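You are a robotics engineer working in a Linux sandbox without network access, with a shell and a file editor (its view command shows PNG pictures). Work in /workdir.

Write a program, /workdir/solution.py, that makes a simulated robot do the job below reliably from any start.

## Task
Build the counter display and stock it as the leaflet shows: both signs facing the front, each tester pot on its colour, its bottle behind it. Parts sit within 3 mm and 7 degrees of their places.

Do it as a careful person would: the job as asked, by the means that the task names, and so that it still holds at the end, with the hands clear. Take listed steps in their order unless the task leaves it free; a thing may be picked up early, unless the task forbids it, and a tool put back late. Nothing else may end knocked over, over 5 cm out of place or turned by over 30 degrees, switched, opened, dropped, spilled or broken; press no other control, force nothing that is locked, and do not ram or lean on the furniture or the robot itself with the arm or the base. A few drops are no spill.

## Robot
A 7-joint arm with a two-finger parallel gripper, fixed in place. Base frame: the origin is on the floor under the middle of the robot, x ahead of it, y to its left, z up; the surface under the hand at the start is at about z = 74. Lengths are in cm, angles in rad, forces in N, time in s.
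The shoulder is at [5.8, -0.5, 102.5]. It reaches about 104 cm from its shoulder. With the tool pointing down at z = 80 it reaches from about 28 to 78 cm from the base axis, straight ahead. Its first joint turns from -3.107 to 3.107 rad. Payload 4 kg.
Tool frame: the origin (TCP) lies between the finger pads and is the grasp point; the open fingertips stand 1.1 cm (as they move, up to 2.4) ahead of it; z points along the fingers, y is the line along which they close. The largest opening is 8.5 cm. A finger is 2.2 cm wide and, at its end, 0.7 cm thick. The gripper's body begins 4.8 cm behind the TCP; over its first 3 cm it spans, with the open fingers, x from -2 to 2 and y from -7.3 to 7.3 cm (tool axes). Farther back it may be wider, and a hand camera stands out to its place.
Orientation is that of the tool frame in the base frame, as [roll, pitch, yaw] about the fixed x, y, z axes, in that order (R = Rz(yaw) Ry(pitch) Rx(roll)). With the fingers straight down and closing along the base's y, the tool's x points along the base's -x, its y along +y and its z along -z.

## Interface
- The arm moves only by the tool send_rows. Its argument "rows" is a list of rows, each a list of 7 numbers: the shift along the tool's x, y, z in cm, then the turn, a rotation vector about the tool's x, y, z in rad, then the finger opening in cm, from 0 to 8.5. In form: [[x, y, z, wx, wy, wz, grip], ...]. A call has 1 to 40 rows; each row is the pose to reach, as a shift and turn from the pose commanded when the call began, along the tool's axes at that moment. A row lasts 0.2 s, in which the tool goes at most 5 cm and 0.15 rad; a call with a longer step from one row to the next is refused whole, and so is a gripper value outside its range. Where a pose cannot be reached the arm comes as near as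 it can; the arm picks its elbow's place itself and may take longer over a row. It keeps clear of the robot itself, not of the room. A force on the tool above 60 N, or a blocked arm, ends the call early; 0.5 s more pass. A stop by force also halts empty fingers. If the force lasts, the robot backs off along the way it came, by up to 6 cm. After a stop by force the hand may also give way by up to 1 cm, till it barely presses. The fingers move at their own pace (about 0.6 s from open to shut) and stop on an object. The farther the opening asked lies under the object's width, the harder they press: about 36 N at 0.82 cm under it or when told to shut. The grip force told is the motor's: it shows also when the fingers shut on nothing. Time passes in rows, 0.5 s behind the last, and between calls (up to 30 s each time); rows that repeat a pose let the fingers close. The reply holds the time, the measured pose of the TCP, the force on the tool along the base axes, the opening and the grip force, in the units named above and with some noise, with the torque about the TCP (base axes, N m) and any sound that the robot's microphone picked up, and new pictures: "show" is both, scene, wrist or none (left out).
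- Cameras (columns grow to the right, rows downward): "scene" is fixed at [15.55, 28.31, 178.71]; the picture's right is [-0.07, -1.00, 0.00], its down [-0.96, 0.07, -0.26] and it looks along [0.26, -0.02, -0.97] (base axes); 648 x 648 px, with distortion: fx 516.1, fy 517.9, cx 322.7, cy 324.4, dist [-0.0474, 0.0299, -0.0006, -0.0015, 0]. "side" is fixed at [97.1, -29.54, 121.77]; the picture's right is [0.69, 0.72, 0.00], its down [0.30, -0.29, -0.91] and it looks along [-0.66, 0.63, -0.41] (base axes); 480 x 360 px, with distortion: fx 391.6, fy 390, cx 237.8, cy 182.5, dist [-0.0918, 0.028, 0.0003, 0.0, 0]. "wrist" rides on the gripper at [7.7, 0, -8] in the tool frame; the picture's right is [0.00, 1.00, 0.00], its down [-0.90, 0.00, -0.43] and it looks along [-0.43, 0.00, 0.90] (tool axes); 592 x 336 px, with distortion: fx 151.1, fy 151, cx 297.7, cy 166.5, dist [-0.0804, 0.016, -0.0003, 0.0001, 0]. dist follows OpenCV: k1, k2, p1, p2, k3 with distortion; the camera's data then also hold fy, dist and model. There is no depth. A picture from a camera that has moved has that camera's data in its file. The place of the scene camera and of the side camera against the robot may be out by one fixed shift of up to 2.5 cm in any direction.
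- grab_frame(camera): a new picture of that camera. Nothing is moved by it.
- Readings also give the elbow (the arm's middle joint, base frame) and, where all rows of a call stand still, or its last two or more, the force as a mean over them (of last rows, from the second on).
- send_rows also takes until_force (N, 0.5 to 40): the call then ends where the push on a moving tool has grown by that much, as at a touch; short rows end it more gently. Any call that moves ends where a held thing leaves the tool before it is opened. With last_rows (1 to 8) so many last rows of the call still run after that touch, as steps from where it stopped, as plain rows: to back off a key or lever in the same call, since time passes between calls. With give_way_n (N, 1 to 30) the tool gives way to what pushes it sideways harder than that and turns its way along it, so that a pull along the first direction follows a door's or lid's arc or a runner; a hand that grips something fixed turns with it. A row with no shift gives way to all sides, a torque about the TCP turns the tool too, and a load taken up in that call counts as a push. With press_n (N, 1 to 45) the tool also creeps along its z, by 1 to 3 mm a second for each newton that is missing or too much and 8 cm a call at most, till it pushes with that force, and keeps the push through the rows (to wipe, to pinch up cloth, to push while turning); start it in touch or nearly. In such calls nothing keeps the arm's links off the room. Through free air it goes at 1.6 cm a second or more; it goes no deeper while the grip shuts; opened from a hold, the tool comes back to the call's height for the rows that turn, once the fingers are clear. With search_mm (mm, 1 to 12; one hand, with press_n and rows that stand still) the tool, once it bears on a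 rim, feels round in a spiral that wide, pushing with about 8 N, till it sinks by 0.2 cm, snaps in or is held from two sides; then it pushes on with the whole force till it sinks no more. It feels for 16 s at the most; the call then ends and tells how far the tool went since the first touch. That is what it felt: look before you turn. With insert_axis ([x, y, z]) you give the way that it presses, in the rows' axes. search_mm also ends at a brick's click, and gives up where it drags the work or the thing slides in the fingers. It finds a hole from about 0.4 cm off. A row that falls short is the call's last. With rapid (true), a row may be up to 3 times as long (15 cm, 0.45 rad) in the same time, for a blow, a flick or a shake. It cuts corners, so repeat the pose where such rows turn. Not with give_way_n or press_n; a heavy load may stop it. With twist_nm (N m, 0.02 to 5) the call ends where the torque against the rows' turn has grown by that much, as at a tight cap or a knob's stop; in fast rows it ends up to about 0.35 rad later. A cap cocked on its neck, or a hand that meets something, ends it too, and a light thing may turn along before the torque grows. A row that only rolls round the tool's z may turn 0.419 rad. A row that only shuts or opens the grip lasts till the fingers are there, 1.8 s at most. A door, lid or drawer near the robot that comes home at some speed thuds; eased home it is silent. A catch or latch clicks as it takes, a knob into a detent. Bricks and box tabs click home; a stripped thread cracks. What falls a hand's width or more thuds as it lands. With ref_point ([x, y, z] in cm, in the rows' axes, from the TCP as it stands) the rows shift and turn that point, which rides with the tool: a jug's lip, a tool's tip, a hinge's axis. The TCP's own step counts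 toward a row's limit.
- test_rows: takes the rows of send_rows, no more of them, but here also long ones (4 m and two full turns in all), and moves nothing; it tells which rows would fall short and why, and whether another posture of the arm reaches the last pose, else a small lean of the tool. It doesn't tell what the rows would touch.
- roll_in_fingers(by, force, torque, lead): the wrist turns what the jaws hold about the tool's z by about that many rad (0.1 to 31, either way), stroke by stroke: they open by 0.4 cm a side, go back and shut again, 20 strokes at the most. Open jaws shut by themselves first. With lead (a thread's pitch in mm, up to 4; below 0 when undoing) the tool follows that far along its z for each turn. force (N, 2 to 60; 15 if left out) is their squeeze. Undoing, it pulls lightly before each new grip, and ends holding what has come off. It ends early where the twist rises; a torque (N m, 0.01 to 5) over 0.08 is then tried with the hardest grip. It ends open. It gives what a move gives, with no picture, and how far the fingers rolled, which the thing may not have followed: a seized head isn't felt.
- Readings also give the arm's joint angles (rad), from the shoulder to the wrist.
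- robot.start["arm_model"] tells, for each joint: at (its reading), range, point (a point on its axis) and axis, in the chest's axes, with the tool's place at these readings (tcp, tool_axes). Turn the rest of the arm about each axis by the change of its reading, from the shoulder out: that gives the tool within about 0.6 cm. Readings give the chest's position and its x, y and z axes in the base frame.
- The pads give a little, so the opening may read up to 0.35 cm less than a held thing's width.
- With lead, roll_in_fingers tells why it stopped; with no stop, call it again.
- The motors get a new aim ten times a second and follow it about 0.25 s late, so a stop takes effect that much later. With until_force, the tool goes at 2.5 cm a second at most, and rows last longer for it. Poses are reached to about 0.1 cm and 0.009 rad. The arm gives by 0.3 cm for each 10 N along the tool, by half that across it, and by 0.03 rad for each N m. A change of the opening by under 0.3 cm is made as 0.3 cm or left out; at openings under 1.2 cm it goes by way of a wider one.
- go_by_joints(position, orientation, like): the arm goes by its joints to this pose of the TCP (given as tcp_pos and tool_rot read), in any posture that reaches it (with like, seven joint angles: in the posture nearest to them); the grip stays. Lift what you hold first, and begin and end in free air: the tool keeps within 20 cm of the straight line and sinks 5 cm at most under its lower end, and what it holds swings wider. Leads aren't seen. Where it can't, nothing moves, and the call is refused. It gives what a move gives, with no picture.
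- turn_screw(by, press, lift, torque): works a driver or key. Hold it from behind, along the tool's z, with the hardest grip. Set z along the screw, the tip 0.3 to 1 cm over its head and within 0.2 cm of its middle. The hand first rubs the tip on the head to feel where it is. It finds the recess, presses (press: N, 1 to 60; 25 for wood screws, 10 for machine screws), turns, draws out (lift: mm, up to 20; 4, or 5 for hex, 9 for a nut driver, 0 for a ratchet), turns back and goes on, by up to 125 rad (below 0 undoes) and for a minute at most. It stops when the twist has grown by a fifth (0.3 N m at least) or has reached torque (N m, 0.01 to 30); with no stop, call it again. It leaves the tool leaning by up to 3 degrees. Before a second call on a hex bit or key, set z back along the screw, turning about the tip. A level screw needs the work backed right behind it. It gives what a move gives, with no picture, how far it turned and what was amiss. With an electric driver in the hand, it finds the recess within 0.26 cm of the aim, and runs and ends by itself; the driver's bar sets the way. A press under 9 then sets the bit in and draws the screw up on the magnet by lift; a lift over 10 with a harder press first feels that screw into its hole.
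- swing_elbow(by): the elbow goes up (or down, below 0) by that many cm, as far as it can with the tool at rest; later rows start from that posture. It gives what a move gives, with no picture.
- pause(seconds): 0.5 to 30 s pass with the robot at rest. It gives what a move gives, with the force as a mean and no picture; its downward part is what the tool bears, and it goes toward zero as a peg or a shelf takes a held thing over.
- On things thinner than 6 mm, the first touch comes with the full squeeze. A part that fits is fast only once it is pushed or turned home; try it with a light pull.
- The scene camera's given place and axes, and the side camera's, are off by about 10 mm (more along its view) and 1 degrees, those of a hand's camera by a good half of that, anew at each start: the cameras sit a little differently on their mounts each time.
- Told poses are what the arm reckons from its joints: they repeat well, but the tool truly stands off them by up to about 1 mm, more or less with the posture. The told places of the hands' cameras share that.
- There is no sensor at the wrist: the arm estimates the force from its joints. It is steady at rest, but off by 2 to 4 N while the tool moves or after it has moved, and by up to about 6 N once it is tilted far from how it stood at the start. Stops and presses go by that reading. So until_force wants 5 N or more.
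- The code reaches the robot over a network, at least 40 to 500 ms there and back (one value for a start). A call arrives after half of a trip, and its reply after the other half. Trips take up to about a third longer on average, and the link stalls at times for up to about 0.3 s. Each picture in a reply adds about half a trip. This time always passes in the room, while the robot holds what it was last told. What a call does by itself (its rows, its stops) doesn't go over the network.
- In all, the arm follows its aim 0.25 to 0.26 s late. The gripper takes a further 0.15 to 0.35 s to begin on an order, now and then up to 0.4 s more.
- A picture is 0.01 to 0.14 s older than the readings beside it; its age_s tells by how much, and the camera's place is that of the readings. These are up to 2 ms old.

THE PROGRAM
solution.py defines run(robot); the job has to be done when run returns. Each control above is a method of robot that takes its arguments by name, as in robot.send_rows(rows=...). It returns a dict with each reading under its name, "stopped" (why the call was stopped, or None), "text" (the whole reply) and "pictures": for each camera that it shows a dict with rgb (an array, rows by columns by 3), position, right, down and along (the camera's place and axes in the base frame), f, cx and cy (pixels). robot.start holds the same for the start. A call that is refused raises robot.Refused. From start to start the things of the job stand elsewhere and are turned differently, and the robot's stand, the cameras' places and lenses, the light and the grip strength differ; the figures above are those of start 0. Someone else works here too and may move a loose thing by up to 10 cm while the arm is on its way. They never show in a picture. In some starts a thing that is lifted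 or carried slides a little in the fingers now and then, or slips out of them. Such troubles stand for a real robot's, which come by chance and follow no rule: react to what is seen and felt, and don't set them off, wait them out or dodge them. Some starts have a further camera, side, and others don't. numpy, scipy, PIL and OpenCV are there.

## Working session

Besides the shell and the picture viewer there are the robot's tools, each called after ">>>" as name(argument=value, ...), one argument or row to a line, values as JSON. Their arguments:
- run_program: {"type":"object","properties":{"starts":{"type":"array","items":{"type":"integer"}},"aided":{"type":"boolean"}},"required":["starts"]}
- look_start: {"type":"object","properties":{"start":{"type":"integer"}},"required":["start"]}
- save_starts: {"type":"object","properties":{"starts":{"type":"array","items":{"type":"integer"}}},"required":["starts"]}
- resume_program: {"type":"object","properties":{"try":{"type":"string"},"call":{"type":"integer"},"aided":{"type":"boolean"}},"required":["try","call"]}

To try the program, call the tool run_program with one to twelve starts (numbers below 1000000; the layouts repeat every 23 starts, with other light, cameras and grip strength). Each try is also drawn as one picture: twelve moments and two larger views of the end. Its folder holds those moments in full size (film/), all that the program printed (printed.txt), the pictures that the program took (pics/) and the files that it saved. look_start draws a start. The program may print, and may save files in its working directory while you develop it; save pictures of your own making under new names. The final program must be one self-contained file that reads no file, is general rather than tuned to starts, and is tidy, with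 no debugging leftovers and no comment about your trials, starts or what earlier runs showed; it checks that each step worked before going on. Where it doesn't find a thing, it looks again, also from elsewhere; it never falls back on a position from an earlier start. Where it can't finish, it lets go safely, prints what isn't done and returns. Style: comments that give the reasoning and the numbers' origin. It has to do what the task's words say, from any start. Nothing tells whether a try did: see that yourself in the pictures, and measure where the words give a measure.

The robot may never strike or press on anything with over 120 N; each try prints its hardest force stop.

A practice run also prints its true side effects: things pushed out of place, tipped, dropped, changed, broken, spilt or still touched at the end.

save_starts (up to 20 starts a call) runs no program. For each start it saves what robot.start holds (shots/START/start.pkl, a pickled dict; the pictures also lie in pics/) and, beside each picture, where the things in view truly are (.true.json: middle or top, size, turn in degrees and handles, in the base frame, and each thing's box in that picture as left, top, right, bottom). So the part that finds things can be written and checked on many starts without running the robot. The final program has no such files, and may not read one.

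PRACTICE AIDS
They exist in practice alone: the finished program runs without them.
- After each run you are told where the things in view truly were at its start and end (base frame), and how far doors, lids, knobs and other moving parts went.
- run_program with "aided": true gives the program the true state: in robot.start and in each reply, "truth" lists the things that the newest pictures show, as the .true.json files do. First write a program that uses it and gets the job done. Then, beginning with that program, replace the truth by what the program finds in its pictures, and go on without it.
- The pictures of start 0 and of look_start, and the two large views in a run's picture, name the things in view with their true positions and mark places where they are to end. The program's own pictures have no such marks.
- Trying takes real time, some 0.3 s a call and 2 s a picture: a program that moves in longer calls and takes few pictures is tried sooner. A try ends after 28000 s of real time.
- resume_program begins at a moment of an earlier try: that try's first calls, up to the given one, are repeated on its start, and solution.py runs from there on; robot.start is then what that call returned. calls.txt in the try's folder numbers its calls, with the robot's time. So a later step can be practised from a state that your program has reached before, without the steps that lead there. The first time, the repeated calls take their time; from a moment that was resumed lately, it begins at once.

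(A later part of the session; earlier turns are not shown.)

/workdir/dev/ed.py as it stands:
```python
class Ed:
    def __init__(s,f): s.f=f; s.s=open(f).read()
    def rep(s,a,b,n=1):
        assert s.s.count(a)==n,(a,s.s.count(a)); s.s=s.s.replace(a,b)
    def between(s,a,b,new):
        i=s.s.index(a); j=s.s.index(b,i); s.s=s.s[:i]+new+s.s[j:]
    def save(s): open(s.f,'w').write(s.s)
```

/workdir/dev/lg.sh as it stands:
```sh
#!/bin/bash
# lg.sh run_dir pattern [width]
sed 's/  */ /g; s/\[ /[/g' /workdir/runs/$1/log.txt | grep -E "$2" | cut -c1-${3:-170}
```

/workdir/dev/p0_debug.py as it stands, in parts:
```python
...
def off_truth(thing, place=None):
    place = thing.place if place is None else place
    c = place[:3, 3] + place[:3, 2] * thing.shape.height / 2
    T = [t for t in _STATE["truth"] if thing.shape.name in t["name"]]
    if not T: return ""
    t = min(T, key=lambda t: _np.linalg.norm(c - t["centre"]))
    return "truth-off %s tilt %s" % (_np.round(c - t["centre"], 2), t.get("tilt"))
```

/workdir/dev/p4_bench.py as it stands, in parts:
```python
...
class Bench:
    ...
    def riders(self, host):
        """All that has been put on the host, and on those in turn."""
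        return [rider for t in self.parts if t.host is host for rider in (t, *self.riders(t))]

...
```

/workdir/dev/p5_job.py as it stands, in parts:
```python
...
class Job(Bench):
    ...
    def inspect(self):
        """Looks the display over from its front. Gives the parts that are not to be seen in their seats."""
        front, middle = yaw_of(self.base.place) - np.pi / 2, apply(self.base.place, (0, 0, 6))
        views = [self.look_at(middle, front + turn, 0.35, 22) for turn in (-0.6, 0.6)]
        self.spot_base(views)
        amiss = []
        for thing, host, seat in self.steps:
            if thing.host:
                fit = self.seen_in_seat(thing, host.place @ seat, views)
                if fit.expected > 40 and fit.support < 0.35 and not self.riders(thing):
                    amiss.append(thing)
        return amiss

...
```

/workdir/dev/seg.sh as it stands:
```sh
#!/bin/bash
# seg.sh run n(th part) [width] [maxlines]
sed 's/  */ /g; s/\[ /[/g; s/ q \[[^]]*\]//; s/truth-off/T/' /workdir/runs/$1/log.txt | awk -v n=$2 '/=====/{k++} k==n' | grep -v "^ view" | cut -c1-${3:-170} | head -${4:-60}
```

>>> run_program(
  starts=[31,32,33,34,35,36,37,38],
  aided=true,
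)

```text
start 31: the program ran to its end; ended at 782 s after 209 calls; force stops 0; side effects: none; picture: runs/020_start31/film.png
truly, at the start (base frame, cm): display base middle [44.0, 40.6, 74.9], turned -62.0 degrees; display side middle [15.9, 61.0, 77.8], turned -49.0 degrees; display side middle [10.3, 56.1, 77.8], turned -49.0 degrees; display step middle [24.5, 57.3, 75.1], turned 41.0 degrees; header board middle [15.4, 67.6, 80.9], turned 41.0 degrees; front sign middle [24.5, 68.6, 76.0], turned 41.0 degrees; tester pot middle [55.2, 18.3, 76.0], turned -45.0 degrees; tester bottle middle [69.6, 21.5, 78.0], turned -45.0 degrees; tester pot middle [70.8, 31.2, 76.0], turned -125.0 degrees; tester bottle middle [56.6, 8.2, 78.0], turned -45.0 degrees; tester pot middle [50.9, 13.8, 76.0], turned -45.0 degrees; tester bottle middle [74.0, 25.9, 78.0], turned -45.0 degrees; tester pot middle [59.6, 22.7, 76.0], turned -45.0 degrees; tester bottle middle [60.9, 12.6, 78.0], turned -45.0 degrees; tester pot middle [63.9, 27.1, 76.0], turned -45.0 degrees; tester bottle middle [65.3, 17.0, 78.0], turned -45.0 degrees
truly, at the end (base frame, cm): display base middle [42.9, 41.0, 74.9], turned -61.0 degrees; display side middle [40.6, 54.3, 78.0], turned -61.0 degrees; display side middle [52.8, 31.8, 78.0], turned -61.0 degrees; display step middle [46.7, 43.1, 81.0], turned -62.0 degrees; header board middle [48.3, 44.0, 87.0], turned -62.0 degrees; front sign middle [37.4, 37.9, 76.4], turned -62.0 degrees; tester pot middle [35.9, 48.2, 76.6], turned 106.0 degrees; tester bottle middle [41.3, 51.1, 84.5], turned 73.0 degrees; tester pot middle [38.3, 44.0, 76.6], turned 128.0 degrees; tester bottle middle [43.6, 46.9, 84.5], turned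 118.0 degrees; tester pot middle [40.7, 39.8, 76.6], turned -180.0 degrees; tester bottle middle [45.9, 42.6, 84.5], turned 29.0 degrees; tester pot middle [42.9, 35.6, 76.6], turned 90.0 degrees; tester bottle middle [48.2, 38.5, 84.5], turned -75.0 degrees; tester pot middle [45.2, 31.4, 76.6], turned -119.0 degrees; tester bottle middle [50.4, 34.3, 84.5], turned -47.0 degrees
VERDICT ok

start 32: the program ran to its end; ended at 787 s after 216 calls; force stops 0; side effects: none; picture: runs/020_start32/film.png
truly, at the start (base frame, cm): display base middle [43.4, 32.4, 74.9], turned 58.0 degrees; display side middle [12.7, 57.3, 77.8], turned -45.0 degrees; display side middle [7.4, 52.0, 77.8], turned -45.0 degrees; display step middle [21.6, 54.1, 75.1], turned 45.0 degrees; header board middle [11.8, 63.8, 80.9], turned 45.0 degrees; front sign middle [20.9, 65.4, 76.0], turned 45.0 degrees; tester pot middle [52.0, 15.1, 76.0], turned -45.0 degrees; tester bottle middle [66.4, 18.3, 78.0], turned -45.0 degrees; tester pot middle [64.8, 29.1, 76.0], turned -68.0 degrees; tester bottle middle [53.3, 5.1, 78.0], turned -45.0 degrees; tester pot middle [47.6, 10.7, 76.0], turned -45.0 degrees; tester bottle middle [70.8, 22.7, 78.0], turned -45.0 degrees; tester pot middle [56.4, 19.5, 76.0], turned -45.0 degrees; tester bottle middle [57.7, 9.5, 78.0], turned -45.0 degrees; tester pot middle [60.7, 23.9, 76.0], turned -45.0 degrees; tester bottle middle [62.1, 13.9, 78.0], turned -45.0 degrees
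truly, at the end (base frame, cm): display base middle [43.4, 32.4, 74.9], turned 58.0 degrees; display side middle [32.8, 23.9, 78.0], turned 58.0 degrees; display side middle [46.6, 45.5, 78.0], turned 58.0 degrees; display step middle [39.7, 34.7, 81.0], turned 58.0 degrees; header board middle [38.2, 35.7, 87.0], turned 58.0 degrees; front sign middle [48.7, 29.0, 76.4], turned 58.0 degrees; tester pot middle [40.5, 22.9, 76.6], turned -121.0 degrees; tester bottle middle [35.4, 26.2, 84.5], turned -121.0 degrees; tester pot middle [43.0, 26.9, 76.6], turned 48.0 degrees; tester bottle middle [37.9, 30.2, 84.5], turned 27.0 degrees; tester pot middle [45.5, 31.1, 76.6], turned -25.0 degrees; tester bottle middle [40.5, 34.2, 84.5], turned 155.0 degrees; tester pot middle [48.1, 35.0, 76.6], turned -89.0 degrees; tester bottle middle [43.1, 38.3, 84.5], turned 45.0 degrees; tester pot middle [50.7, 39.1, 76.6], turned 1.0 degrees; tester bottle middle [45.6, 42.4, 84.5], turned -56.0 degrees
VERDICT ok

start 33: the program ran to its end; ended at 662 s after 203 calls; force stops 0; side effects: none; picture: runs/020_start33/film.png
truly, at the start (base frame, cm): display base middle [46.7, 34.5, 74.9], turned 26.0 degrees; display side middle [23.3, 53.7, 77.8], turned -45.0 degrees; display side middle [18.0, 48.4, 77.8], turned -45.0 degrees; display step middle [32.2, 50.6, 75.1], turned 45.0 degrees; header board middle [22.4, 60.3, 80.9], turned 45.0 degrees; front sign middle [31.5, 61.9, 76.0], turned 45.0 degrees; tester pot middle [62.0, 11.3, 76.0], turned -27.0 degrees; tester bottle middle [76.3, 14.7, 78.0], turned -47.0 degrees; tester pot middle [75.4, 24.8, 76.0], turned -47.0 degrees; tester bottle middle [62.7, 2.1, 78.0], turned -47.0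 degrees; tester pot middle [57.2, 7.9, 76.0], turned -47.0 degrees; tester bottle middle [80.9, 18.9, 78.0], turned -47.0 degrees; tester pot middle [66.3, 16.4, 76.0], turned -47.0 degrees; tester bottle middle [67.2, 6.3, 78.0], turned -47.0 degrees; tester pot middle [70.9, 20.6, 76.0], turned -47.0 degrees; tester bottle middle [71.8, 10.5, 78.0], turned -47.0 degrees
truly, at the end (base frame, cm): display base middle [46.7, 34.5, 74.9], turned 26.0 degrees; display side middle [33.3, 32.8, 78.0], turned 26.0 degrees; display side middle [56.3, 44.1, 78.0], turned -154.0 degrees; display step middle [44.8, 38.5, 81.0], turned 26.0 degrees; header board middle [44.0, 40.1, 87.0], turned 26.0 degrees; front sign middle [49.4, 28.9, 76.4], turned 26.0 degrees; tester pot middle [39.3, 28.0, 76.6], turned -120.0 degrees; tester bottle middle [36.5, 33.5, 84.5], turned -5.0 degrees; tester pot middle [43.6, 30.1, 76.6], turned 38.0 degrees; tester bottle middle [40.9, 35.5, 84.5], turned -142.0 degrees; tester pot middle [47.8, 32.3, 76.6], turned -63.0 degrees; tester bottle middle [45.2, 37.6, 84.5], turned 17.0 degrees; tester pot middle [52.2, 34.3, 76.6], turned -123.0 degrees; tester bottle middle [49.5, 39.8, 84.5], turned -125.0 degrees; tester pot middle [56.5, 36.4, 76.6], turned 149.0 degrees; tester bottle middle [53.9, 41.9, 84.5], turned 26.0 degrees
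VERDICT ok

start 34: the program ran to its end; ended at 842 s after 215 calls; force stops 0; side effects: none; picture: runs/020_start34/film.png
truly, at the start (base frame, cm): display base middle [37.7, 41.2, 74.9], turned -129.0 degrees; display side middle [16.3, 60.8, 77.8], turned -45.0 degrees; display side middle [11.0, 55.5, 77.8], turned -45.0 degrees; display step middle [25.1, 57.6, 75.1], turned 45.0 degrees; header board middle [15.4, 67.4, 80.9], turned 45.0 degrees; front sign middle [24.4, 68.9, 76.0], turned 45.0 degrees; tester pot middle [54.5, 18.7, 76.0], turned -49.0 degrees; tester bottle middle [69.1, 20.7, 78.0], turned -49.0 degrees; tester pot middle [68.6, 30.8, 76.0], turned -49.0 degrees; tester bottle middle [55.0, 8.6, 78.0], turned -49.0 degrees; tester pot middle [49.8, 14.7, 76.0], turned -49.0 degrees; tester bottle middle [73.8, 24.8, 78.0], turned -49.0 degrees; tester pot middle [59.2, 22.8, 76.0], turned -49.0 degrees; tester bottle middle [59.7, 12.6, 78.0], turned -49.0 degrees; tester pot middle [64.7, 25.2, 76.0], turned -37.0 degrees; tester bottle middle [64.4, 16.7, 78.0], turned -49.0 degrees
truly, at the end (base frame, cm): display base middle [37.7, 41.2, 74.9], turned -129.0 degrees; display side middle [49.1, 48.4, 78.0], turned 51.0 degrees; display side middle [32.9, 28.6, 78.0], turned -129.0 degrees; display step middle [41.0, 38.5, 81.0], turned -129.0 degrees; header board middle [42.4, 37.4, 87.0], turned -129.0 degrees; front sign middle [32.8, 45.2, 76.4], turned -129.0 degrees; tester pot middle [41.8, 50.2, 76.6], turned 37.0 degrees; tester bottle middle [46.5, 46.6, 84.5], turned -163.0 degrees; tester pot middle [38.8, 46.6, 76.6], turned -119.0 degrees; tester bottle middle [43.4, 42.8, 84.5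], turned 32.0 degrees; tester pot middle [35.7, 42.9, 76.6], turned -144.0 degrees; tester bottle middle [40.4, 39.2, 84.5], turned -58.0 degrees; tester pot middle [32.7, 39.2, 76.6], turned 93.0 degrees; tester bottle middle [37.3, 35.5, 84.5], turned 83.0 degrees; tester pot middle [29.6, 35.4, 76.6], turned 177.0 degrees; tester bottle middle [34.3, 31.7, 84.5], turned 151.0 degrees
VERDICT ok

start 35: the program ran to its end; ended at 686 s after 209 calls; force stops 0; side effects: none; picture: runs/020_start35/film.png
truly, at the start (base frame, cm): display base middle [51.7, 32.7, 74.9], turned -44.0 degrees; display side middle [21.8, 52.0, 77.8], turned -41.0 degrees; display side middle [16.8, 46.4, 77.8], turned -41.0 degrees; display step middle [30.8, 49.4, 75.1], turned 49.0 degrees; header board middle [20.5, 58.5, 80.9], turned 49.0 degrees; front sign middle [29.4, 60.6, 76.0], turned 49.0 degrees; tester pot middle [61.9, 11.7, 76.0], turned -49.0 degrees; tester bottle middle [76.5, 13.8, 78.0], turned -49.0 degrees; tester pot middle [76.9, 24.1, 76.0], turned -133.0 degrees; tester bottle middle [62.4, 1.6, 78.0], turned -49.0 degrees; tester pot middle [57.2, 7.7, 76.0], turned -49.0 degrees; tester bottle middle [81.2, 17.9, 78.0], turned -49.0 degrees; tester pot middle [66.6, 15.8, 76.0], turned -49.0 degrees; tester bottle middle [67.1, 5.7, 78.0], turned -49.0 degrees; tester pot middle [71.3, 19.9, 76.0], turned -49.0 degrees; tester bottle middle [71.8, 9.8, 78.0], turned -49.0 degrees
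truly, at the end (base frame, cm): display base middle [51.7, 32.8, 74.9], turned -44.0 degrees; display side middle [45.5, 44.7, 78.0], turned -44.0 degrees; display side middle [63.9, 27.0, 78.0], turned -44.0 degrees; display step middle [54.7, 35.8, 81.0], turned -44.0 degrees; header board middle [55.9, 37.1, 87.0], turned -44.0 degrees; front sign middle [47.4, 28.2, 76.4], turned -44.0 degrees; tester pot middle [43.0, 37.6, 76.6], turned 72.0 degrees; tester bottle middle [47.1, 41.9, 84.5], turned -72.0 degrees; tester pot middle [46.5, 34.3, 76.6], turned -117.0 degrees; tester bottle middle [50.7, 38.5, 84.5], turned -14.0 degrees; tester pot middle [50.0, 30.9, 76.6], turned -147.0 degrees; tester bottle middle [54.1, 35.2, 84.5], turned -50.0 degrees; tester pot middle [53.3, 27.5, 76.6], turned -17.0 degrees; tester bottle middle [57.6, 31.9, 84.5], turned 166.0 degrees; tester pot middle [56.8, 24.2, 76.6], turned -33.0 degrees; tester bottle middle [61.0, 28.6, 84.5], turned 150.0 degrees
VERDICT ok

start 36: the program ran to its end; ended at 724 s after 203 calls; force stops 0; side effects: none; picture: runs/020_start36/film.png
truly, at the start (base frame, cm): display base middle [38.9, 43.2, 74.9], turned -147.0 degrees; display side middle [12.7, 64.3, 77.8], turned -45.0 degrees; display side middle [7.4, 59.0, 77.8], turned -45.0 degrees; display step middle [21.6, 61.2, 75.1], turned 45.0 degrees; header board middle [11.8, 70.9, 80.9], turned 45.0 degrees; front sign middle [20.9, 72.5, 76.0], turned 45.0 degrees; tester pot middle [52.0, 21.2, 76.0], turned -43.0 degrees; tester bottle middle [66.3, 24.8, 78.0], turned -43.0 degrees; tester pot middle [64.7, 34.8, 76.0], turned -43.0 degrees; tester bottle middle [53.6, 11.2, 78.0],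 turned -43.0 degrees; tester pot middle [47.7, 16.7, 76.0], turned -43.0 degrees; tester bottle middle [71.1, 31.0, 78.0], turned 2.0 degrees; tester pot middle [56.2, 25.7, 76.0], turned -43.0 degrees; tester bottle middle [57.8, 15.7, 78.0], turned -43.0 degrees; tester pot middle [60.3, 31.2, 76.0], turned 132.0 degrees; tester bottle middle [62.0, 20.3, 78.0], turned -43.0 degrees
truly, at the end (base frame, cm): display base middle [38.9, 43.2, 74.9], turned -147.0 degrees; display side middle [52.0, 46.7, 78.0], turned 33.0 degrees; display side middle [30.5, 32.6, 78.0], turned -147.0 degrees; display step middle [41.3, 39.6, 81.0], turned -147.0 degrees; header board middle [42.3, 38.1, 87.0], turned -147.0 degrees; front sign middle [35.4, 48.5, 76.4], turned -147.0 degrees; tester pot middle [45.5, 50.7, 76.6], turned 80.0 degrees; tester bottle middle [48.8, 45.7, 84.5], turned 37.0 degrees; tester pot middle [41.4, 48.0, 76.6], turned -131.0 degrees; tester bottle middle [44.8, 43.0, 84.5], turned -174.0 degrees; tester pot middle [37.5, 45.4, 76.6], turned 99.0 degrees; tester bottle middle [40.8, 40.4, 84.5], turned -131.0 degrees; tester pot middle [33.4, 42.8, 76.6], turned 46.0 degrees; tester bottle middle [36.8, 37.7, 84.5], turned -178.0 degrees; tester pot middle [29.4, 40.1, 76.6], turned -48.0 degrees; tester bottle middle [32.8, 35.1, 84.5], turned 113.0 degrees
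VERDICT ok

start 37: the program ran to its end; ended at 697 s after 199 calls; force stops 0; side effects: none; picture: runs/020_start37/film.png
truly, at the start (base frame, cm): display base middle [52.2, 34.7, 74.9], turned 152.0 degrees; display side middle [26.9, 57.3, 77.8], turned -45.0 degrees; display side middle [21.6, 52.0, 77.8], turned -45.0 degrees; display step middle [35.7, 54.1, 75.1], turned 45.0 degrees; header board middle [26.0, 63.8, 80.9], turned 45.0 degrees; front sign middle [35.0, 65.4, 76.0], turned 45.0 degrees; tester pot middle [66.0, 15.5, 76.0], turned -45.0 degrees; tester bottle middle [80.4, 18.6, 78.0], turned -45.0 degrees; tester pot middle [79.1, 28.6, 76.0], turned -45.0 degrees; tester bottle middle [67.3, 5.4, 78.0], turned -45.0 degrees; tester pot middle [61.6, 9.5, 76.0], turned -134.0 degrees; tester bottle middle [84.8, 23.0, 78.0], turned -45.0 degrees; tester pot middle [71.4, 19.6, 76.0], turned 161.0 degrees; tester bottle middle [71.6, 9.8, 78.0], turned -45.0 degrees; tester pot middle [74.7, 24.2, 76.0], turned -45.0 degrees; tester bottle middle [76.0, 14.2, 78.0], turned -45.0 degrees
truly, at the end (base frame, cm): display base middle [52.2, 34.7, 74.9], turned 152.0 degrees; display side middle [61.4, 24.8, 78.0], turned 151.0 degrees; display side middle [38.9, 37.0, 78.0], turned 151.0 degrees; display step middle [50.2, 30.9, 81.0], turned 152.0 degrees; header board middle [49.4, 29.3, 87.0], turned 152.0 degrees; front sign middle [55.1, 40.3, 76.4], turned 152.0 degrees; tester pot middle [61.9, 32.4, 76.6], turned 168.0 degrees; tester bottle middle [59.1, 27.2, 84.5], turned -131.0 degrees; tester pot middle [57.6, 34.6, 76.6], turned -177.0 degrees; tester bottle middle [54.8, 29.4, 84.5],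 turned 2.0 degrees; tester pot middle [53.3, 36.9, 76.6], turned -25.0 degrees; tester bottle middle [50.6, 31.8, 84.5], turned 154.0 degrees; tester pot middle [49.1, 39.2, 76.6], turned 14.0 degrees; tester bottle middle [46.4, 33.9, 84.5], turned 122.0 degrees; tester pot middle [44.9, 41.5, 76.6], turned -73.0 degrees; tester bottle middle [42.1, 36.3, 84.5], turned -102.0 degrees
VERDICT ok

start 38: the program ran to its end; ended at 737 s after 198 calls; force stops 0; side effects: none; picture: runs/020_start38/film.png
truly, at the start (base frame, cm): display base middle [41.7, 28.1, 74.9], turned -126.0 degrees; display side middle [15.6, 52.6, 77.8], turned -43.0 degrees; display side middle [10.5, 47.1, 77.8], turned -43.0 degrees; display step middle [24.6, 49.8, 75.1], turned 47.0 degrees; header board middle [14.5, 59.1, 80.9], turned 47.0 degrees; front sign middle [23.4, 61.0, 76.0], turned 47.0 degrees; tester pot middle [54.9, 13.0, 76.0], turned -44.0 degrees; tester bottle middle [69.3, 16.3, 78.0], turned -44.0 degrees; tester pot middle [67.8, 26.3, 76.0], turned -44.0 degrees; tester bottle middle [56.3, 3.0, 78.0], turned -44.0 degrees; tester pot middle [50.6, 8.5, 76.0], turned -44.0 degrees; tester bottle middle [73.6, 20.8, 78.0], turned -44.0 degrees; tester pot middle [57.8, 18.6, 76.0], turned -32.0 degrees; tester bottle middle [60.6, 7.4, 78.0], turned -44.0 degrees; tester pot middle [63.5, 21.9, 76.0], turned -44.0 degrees; tester bottle middle [64.9, 11.9, 78.0], turned -44.0 degrees
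truly, at the end (base frame, cm): display base middle [41.7, 28.1, 74.9], turned -126.0 degrees; display side middle [52.7, 36.0, 78.0], turned 54.0 degrees; display side middle [37.8, 15.2, 78.0], turned -126.0 degrees; display step middle [45.3, 25.6, 81.0], turned -126.0 degrees; header board middle [46.8, 24.6, 87.0], turned -126.0 degrees; front sign middle [36.6, 31.8, 76.4], turned -126.0 degrees; tester pot middle [45.2, 37.4, 76.6], turned 41.0 degrees; tester bottle middle [50.1, 34.0, 84.5], turned 9.0 degrees; tester pot middle [42.5, 33.6, 76.6], turned -112.0 degrees; tester bottle middle [47.3, 30.1, 84.5], turned 87.0 degrees; tester pot middle [39.6, 29.7, 76.6], turned 121.0 degrees; tester bottle middle [44.6, 26.2, 84.5], turned 177.0 degrees; tester pot middle [36.8, 25.8, 76.6], turned 54.0 degrees; tester bottle middle [41.8, 22.3, 84.5], turned 88.0 degrees; tester pot middle [34.0, 21.8, 76.6], turned 40.0 degrees; tester bottle middle [38.9, 18.3, 84.5], turned -47.0 degrees
VERDICT ok
```

```bash
cd /workdir/dev; for r in 31 32 33 34 35 36 37 38; do echo "--- $r"; ./lg.sh 020_start$r "=====|TROUBLE|STAGE|SETTLE|DRAW|HOST|FELT|SEARCHED|RIGHT|leaflet" 120 | awk '/=====/{h=$0;n++;next} {if(h){printf "%d %s: ", n,substr(h,7);h=""} print}' | sed 's/truth-off/T/; s/\(leaflet [0-9.]*\).*/\1/' | head -14; done; cp p4_bench.py old_p4.txt; cp p5_job.py old_p5.txt; cp p1_geom.py old_p1.txt; cp p2_vision.py old_p2.txt
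```

```text
--- 31
leaflet 0.879
2 side: FELT 0 0.91
SEARCHED -0.04 [0.897 0.815]
TROUBLE side it is not to be seen in its place [52.5 31.94 84.7 ] T [-0.21 0.19 3.45] tilt 0
4 header board: FELT 0 -0.014
--- 32
leaflet 0.872
3 step: FELT 0.772 -0.009
4 header board: FELT 1.565 0.002
8 bottle: TROUBLE bottle stopped in row 6: the held thing left the tool; the commanded pose is [56.39 12.52 88.04] T [-1.9
12 pot: TROUBLE pot it is not between the fingers [47.5 10.32 78.34] T [-5.05 2.46 0.83] tilt 0
15 front sign: FELT 0 -0.143
--- 33
leaflet 0.849
1 side: FELT 0.741 0.009
3 step: FELT 0.507 0.01
7 bottle: TROUBLE bottle stopped in row 6: the held thing left the tool; the commanded pose is [80.4 19.31 84.89] T [0.67 
--- 34
leaflet 0.818
2 side: FELT 0 -0.043
3 step: FELT 0 0.028
8 bottle: FELT 0 0.748
SEARCHED -0.033 [0.533 -0.13 ]
13 pot: FELT 0.026 -0.026
--- 35
leaflet 0.811
3 step: FELT 0.235 0.001
4 header board: FELT 0.328 0.012
14 pot: FELT 0.483 0.028
15 front sign: FELT 0.355 -0.099
--- 36
leaflet 0.882
4 header board: FELT 0.667 0.0
--- 37
leaflet 0.868
4 header board: FELT 0 0.001
--- 38
leaflet 0.859
8 bottle: FELT 0.235 0.011
```

```bash
cd /workdir/dev; ./seg.sh 020_start31 2 200 70 | grep -vE "^ go|^plan" | sed -n '9,34p' | cut -c1-200; echo; ./seg.sh 020_start34 8 200 70 | grep -E "HAND|DOWN|FELT|SEARCH|search|fit (base|step)" | cut -c1-230
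```

```text
fit side sup 0.877 106 d [-0.02 0.009 -0.014 -0. -0.001 0.002] T [0.12 -0.04 0.03] tilt 0
 [121s] rows 6 [10.39 56.07 79.97] F [0.8 1. 1.1] M [-0.14 0.19 0.1 ] w 5.4 ff 31.9 
closed 5.4 31.9
 [123s] rows 6 [10.37 56.1 82.46] F [0.4 -0.4 -0.4] M [0.19 0. 0.01] w 5.4 ff 31.7 
 [128s] rows 21 [53.89 31.28 84.76] F [-0.4 -1.7 -0.3] M [0.37 0. 0.13] w 5.4 ff 32.1 
HAND side 0.8 0.895 49 foot [-0.029 0.052 -0.016] r 0.01 T [0.07 -0.1 0.02] tilt 2 w 5.4
fit base sup 0.982 188 d [-0.014 0.057 0.021 -0. 0.001 -0.001] T [0.1 -0.05 0.03] tilt 0
 [130s] rows 8 until_force=8 [53.97 31.24 82.84] F [-0.6 -0.6 1.6] M [0.17 -0.16 0.2 ] w 5.4 ff 31.9 
HAND side 0.832 0.889 49 foot [-0.029 0.057 -0.01 ] r 0.011 T [0.05 -0.12 0. ] tilt 2 w 5.4
fit base sup 0.991 161 d [-0.007 0.05 -0.008 -0. 0.001 0.001] T [0.14 -0.02 0.03] tilt 0
 [135s] rows 28 until_force=6 [53.98 31.18 81.07] F [0.3 0.1 3.4] M [-0.05 0.03 0.06] w 5.4 ff 32.5 stopped in row 17: TOUCH 
DOWN 0.87
 [137s] rows 6 [53.92 31.33 82.44] F [0.2 -1.4 0.1] M [0.32 -0.04 0.07] w 5.4 ff 32.5 
 [140s] rows 29 until_force=6 [53.42 30.93 81.18] F [-1.4 -1. 1.9] M [0.25 -0.32 0.13] w 5.4 ff 31.9 stopped in row 16: TOUCH 
 [142s] rows 4 [53.43 30.92 81.65] F [0.3 -1.2 1.2] M [0.24 0.1 0.08] w 5.4 ff 31.6 
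 [146s] rows 24 until_force=6 [53.97 31.23 81.11] F [-0.1 -2. 1.4] M [0.33 -0.02 0.16] w 5.4 ff 32.4 stopped in row 13: TOUCH 
FELT 0 0.91
 [158s] rows 10 press_n=10 search_mm=4 [52.76 31.71 80.16] F [0.8 -7.6 12.6] M [0.09 0. 0.14] w 5.4 ff 33.0 the tool went since the first touch: [-1.18, 0.49, -0.01]
SEARCHED -0.04 [0.897 0.815]
 [160s] rows 5 [52.79 31.72 80.16] F [0.7 -7.6 12.7] M [0.1 -0.01 0.11] w 5.4 ff 31.8 
 [162s] rows 5 [52.78 31.72 80.16] F [1.2 -1.9 1.9] M [0.38 0.13 0.02] w 6.08 ff 0.1 
 [165s] rows 9 [52.5 31.94 84.7 ] F [-0.1 -1.2 3. ] M [0.24 0.04 -0.08] w 6.08 ff 0.1 
fit base sup 0.23 167 d [-0.022 -0.165 0.001 0. -0. 0.001] T [1.08 -0.48 0.03] tilt 0
SEAT side 0.292 48 0.183 T [1.13 -0.51 0.06] tilt 0
TROUBLE side it is not to be seen in its place [52.5 31.94 84.7 ] T [-0.21 0.19 3.45] tilt 0
 [168s] rows 10 [52.56 31.98 92.69] F [0.8 -0.5 1.8] M [0.19 0.12 0.09] w 6.08 ff 0.1 

HAND bottle 0.66 0.74 62 foot [0.134 -0.112 0.008] r -0.028 T [0.05 0.07 -0.04] tilt 1 w 2.08
fit base sup 0.99 225 d [-0.038 0.018 -0.002 0. -0. -0.003] T [-0.01 0. -0.01] tilt 0
fit step sup 0.803 134 d [0.006 0.014 0.01 0. -0.001 0.005] T [-0.04 -0. -0.01] tilt 0
HAND bottle 0.49 0.666 74 foot [-0.276 0.207 -1.339] r 0.04 T [-0.05 0.09 -0.08] tilt 1 w 2.08
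fit base sup 0.992 225 d [0.026 -0.014 -0.014 0. -0. 0.001] T [-0.04 -0.01 -0.03] tilt 0
fit step sup 0.753 130 d [0.012 0.016 0.01 -0. -0.001 0.004] T [-0.07 -0.02 -0.02] tilt 0
DOWN 0.747
FELT 0 0.748
 [442s] rows 10 press_n=10 search_mm=4 [36.81 35.91 88.75] F [0. -1.6 -0.5] M [0.27 -0.13 0.05] w 2.08 ff 21.7 stopped in row 10: it sank and bears again, or is held from two sides; the commanded pose
SEARCHED -0.033 [0.533 -0.13 ]
fit base sup 0.995 225 d [0.022 -0.012 0.01 -0. 0. 0.001] T [-0.06 -0.02 -0.02] tilt 0
fit step sup 0.749 118 d [-0.003 -0.003 0.011 0. -0. 0.001] T [-0. -0.01 -0.01] tilt 0
```

```bash
cd /workdir/dev; cat > p0_head.py <<'E'
"""Builds the counter display and stocks it, in the leaflet's order: sides, step, header board, bottles, pots, sign.

All is measured with the hand camera, by fitting the edges of the parts' models to its pictures. The camera is
first corrected on the base, since its told mount is off by ten times the play of the holes. Each part is then
measured from close by, taken, checked in the hand, lowered into its hole till it touches, and looked at in its
seat. What has slipped, fallen or been moved is looked for again and, if need be, stood up on a free spot first.

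Lengths are in cm, angles in rad and forces in N; poses are in the robot's base frame unless a name says otherwise.
"""
E
python3 - <<'E'
from ed import Ed
e=Ed('p5_job.py')
e.rep('''                if fit.expected > 40 and fit.support < 0.35 and not self.riders(thing):
''','''                bears = self.riders(thing) or thing in self.sides and self.step.host  # which proves that it is there
                if fit.expected > 40 and fit.support < 0.35 and not bears:
''')
e.save()
E
./build.sh final; awk 'length>120{print FILENAME":"FNR": "length}' p0_head.py p1_geom.py p2_vision.py p3_arm.py p4_bench.py p5_job.py | wc -l; grep -hv '#D$' p[1-5]_*.py | awk 'length>120' ; python3 -m pyflakes ../solution.py 2>&1 | head
```

```text
1616 ../solution.py
37
    """The pose and score (1 at best) of the clearest line ahead of the frame where a grey shadow ends at something bright."""
        rise = np.arcsin(wrist[2] / far) - np.arccos((far ** 2 + self.fore ** 2 - self.upper ** 2) / (2 * far * self.fore))
        self.base.place = calibrate(arm.lens, first + [s for view in views[1:] for s in self.sight_base(view, middle, 6)])
        for turn, lean, distance in ((1.5, 0.45, 20), (1.5, -0.3, 19), (0, -0.2, 19), (-1.6, 0.1, 19), (-2.6, 0.45, 20)):
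        """The leaflet stands beyond the kit. If its foot is not clearly seen, all from 4 cm beyond the kit is kept clear of."""
        edge = pose(self.base.place[:3, 3] + (far - self.base.middle @ self.away) * self.away, np.arctan2(*self.away[1::-1]))
                    fit = Fit(guess, place, views, TUMBLED, (8, 5, 3, 2, 1.5), others, pose(guess.middle, yaw_of(place)))
                guess.place, merit = fit.place, fit.support + score - 0.06 * free  # freer guesses all fit a little better
        """Within reach, not in the table nor in another thing nor among the leaflet's drawings, and of the right colour."""
    return tool_pose((how.low + PINCH * np.cos(lean) + 1.1 * abs(np.sin(lean))) * UP, heading, lean) @ pinching(how.width)
    return apply(tool, [(x, s * (opening / 2 + y), tip_ahead(opening)) for x in (-1.1, 1.1) for s in (-1, 1) for y in (0, 0.7)])
        if tool[2, 2] > -0.5 or abs(tool[2, 1]) > 0.45 or winding > 2.9 or not (arm.reaches(tool) and arm.reaches(backed(tool, lift))):
                take = cheapest(self.approach(thing, how, start, start @ grasp_on(thing.shape, heading, lean)) for start in starts)
                    best = cheapest([best, self.aim(take._replace(cost=take.cost + abs(lean)), thing, self.turned(thing, goal), host)])
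        return [spot @ spin for spot in spots if self.gap(apply(spot, 2 * around(8) + 3 * UP), thing) > 2.5 for spin in SPINS[::2]]
            goals.append((3 + min(5, *(self.cost(tool, HANDLING[shape].opening, thing, None, 3) for tool in tools)), goal))
            best = cheapest([best, self.aim(take, thing, [goal for goal in goals if take.cost + goal[0] + 0.3 < best.cost])])
        """Takes the part. If no grasp gets it into its seat, it or the base is first put handier. Gives the seat, turned."""
            self.bumps += [Thing(Shape("bump", [bump]), arm.tool @ pose((0, s * (how.opening / 2 + 0.35), 0))) for s in (-1, 1)]
        if self.shows(views[-1], thing) and not (self.refit(thing, views[-1:], slack, 0.3) and self.refit(thing, views, slack, 0.4)):
        self.gripped = self.in_hand = twist(untwist(inv(arm.tool) @ thing.place @ grasp) * [1, 0, 1, 0, 1, 0]) @ inv(grasp)
        fit = max((Fit(thing, raised(thing.place, -down), [view], SLID, others=others, frame=pinch) for down in (0, 0.4, 0.8, 1.2)),
        self.arm.move(self.holding_at(host.place @ seat, how.depth + 1.6), pace=0.4, until_force=8, rest=3, show="wrist")
        fit = max((Fit(thing, place @ pose(roll=lean), views, (0.1, 0.1, 0.05, sway, 0.01, 0.01), others=self.others(thing))
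        self.move(backed(self.arm.tool, self.over(thing, self.arm.tool, self.arm.width) + 2), pace=1.5, rest=3, show="wrist")
            fits = [Fit(thing, pose(shift * self.arm.tool[:3, 0] * [1, 1, 0]) @ place, [view], (0.5, 0.5, 0.03, 0.01, 0.01, 0.01),
            return any(self.arm.reaches(raised(tool, 4)) and self.leaflet.distance(apply(tool, hand)).min() > 0.3 for tool in tools)
        return norm(off[:2, 3]) < 0.4 and abs(off[2, 3]) < 0.4 and tilt_of(off) < 0.1 and (thing is not self.step or off[0, 0] > 0)
        """Stands the header board upright if it has tipped by the 4 degrees of its groove: its middle is then 4 mm off."""
                    undone[thing] = self.fit_in(thing, host, seat) if all(t.host for t in needs) else "what it rests on is missing"
python3.13: No module named pyflakes
```

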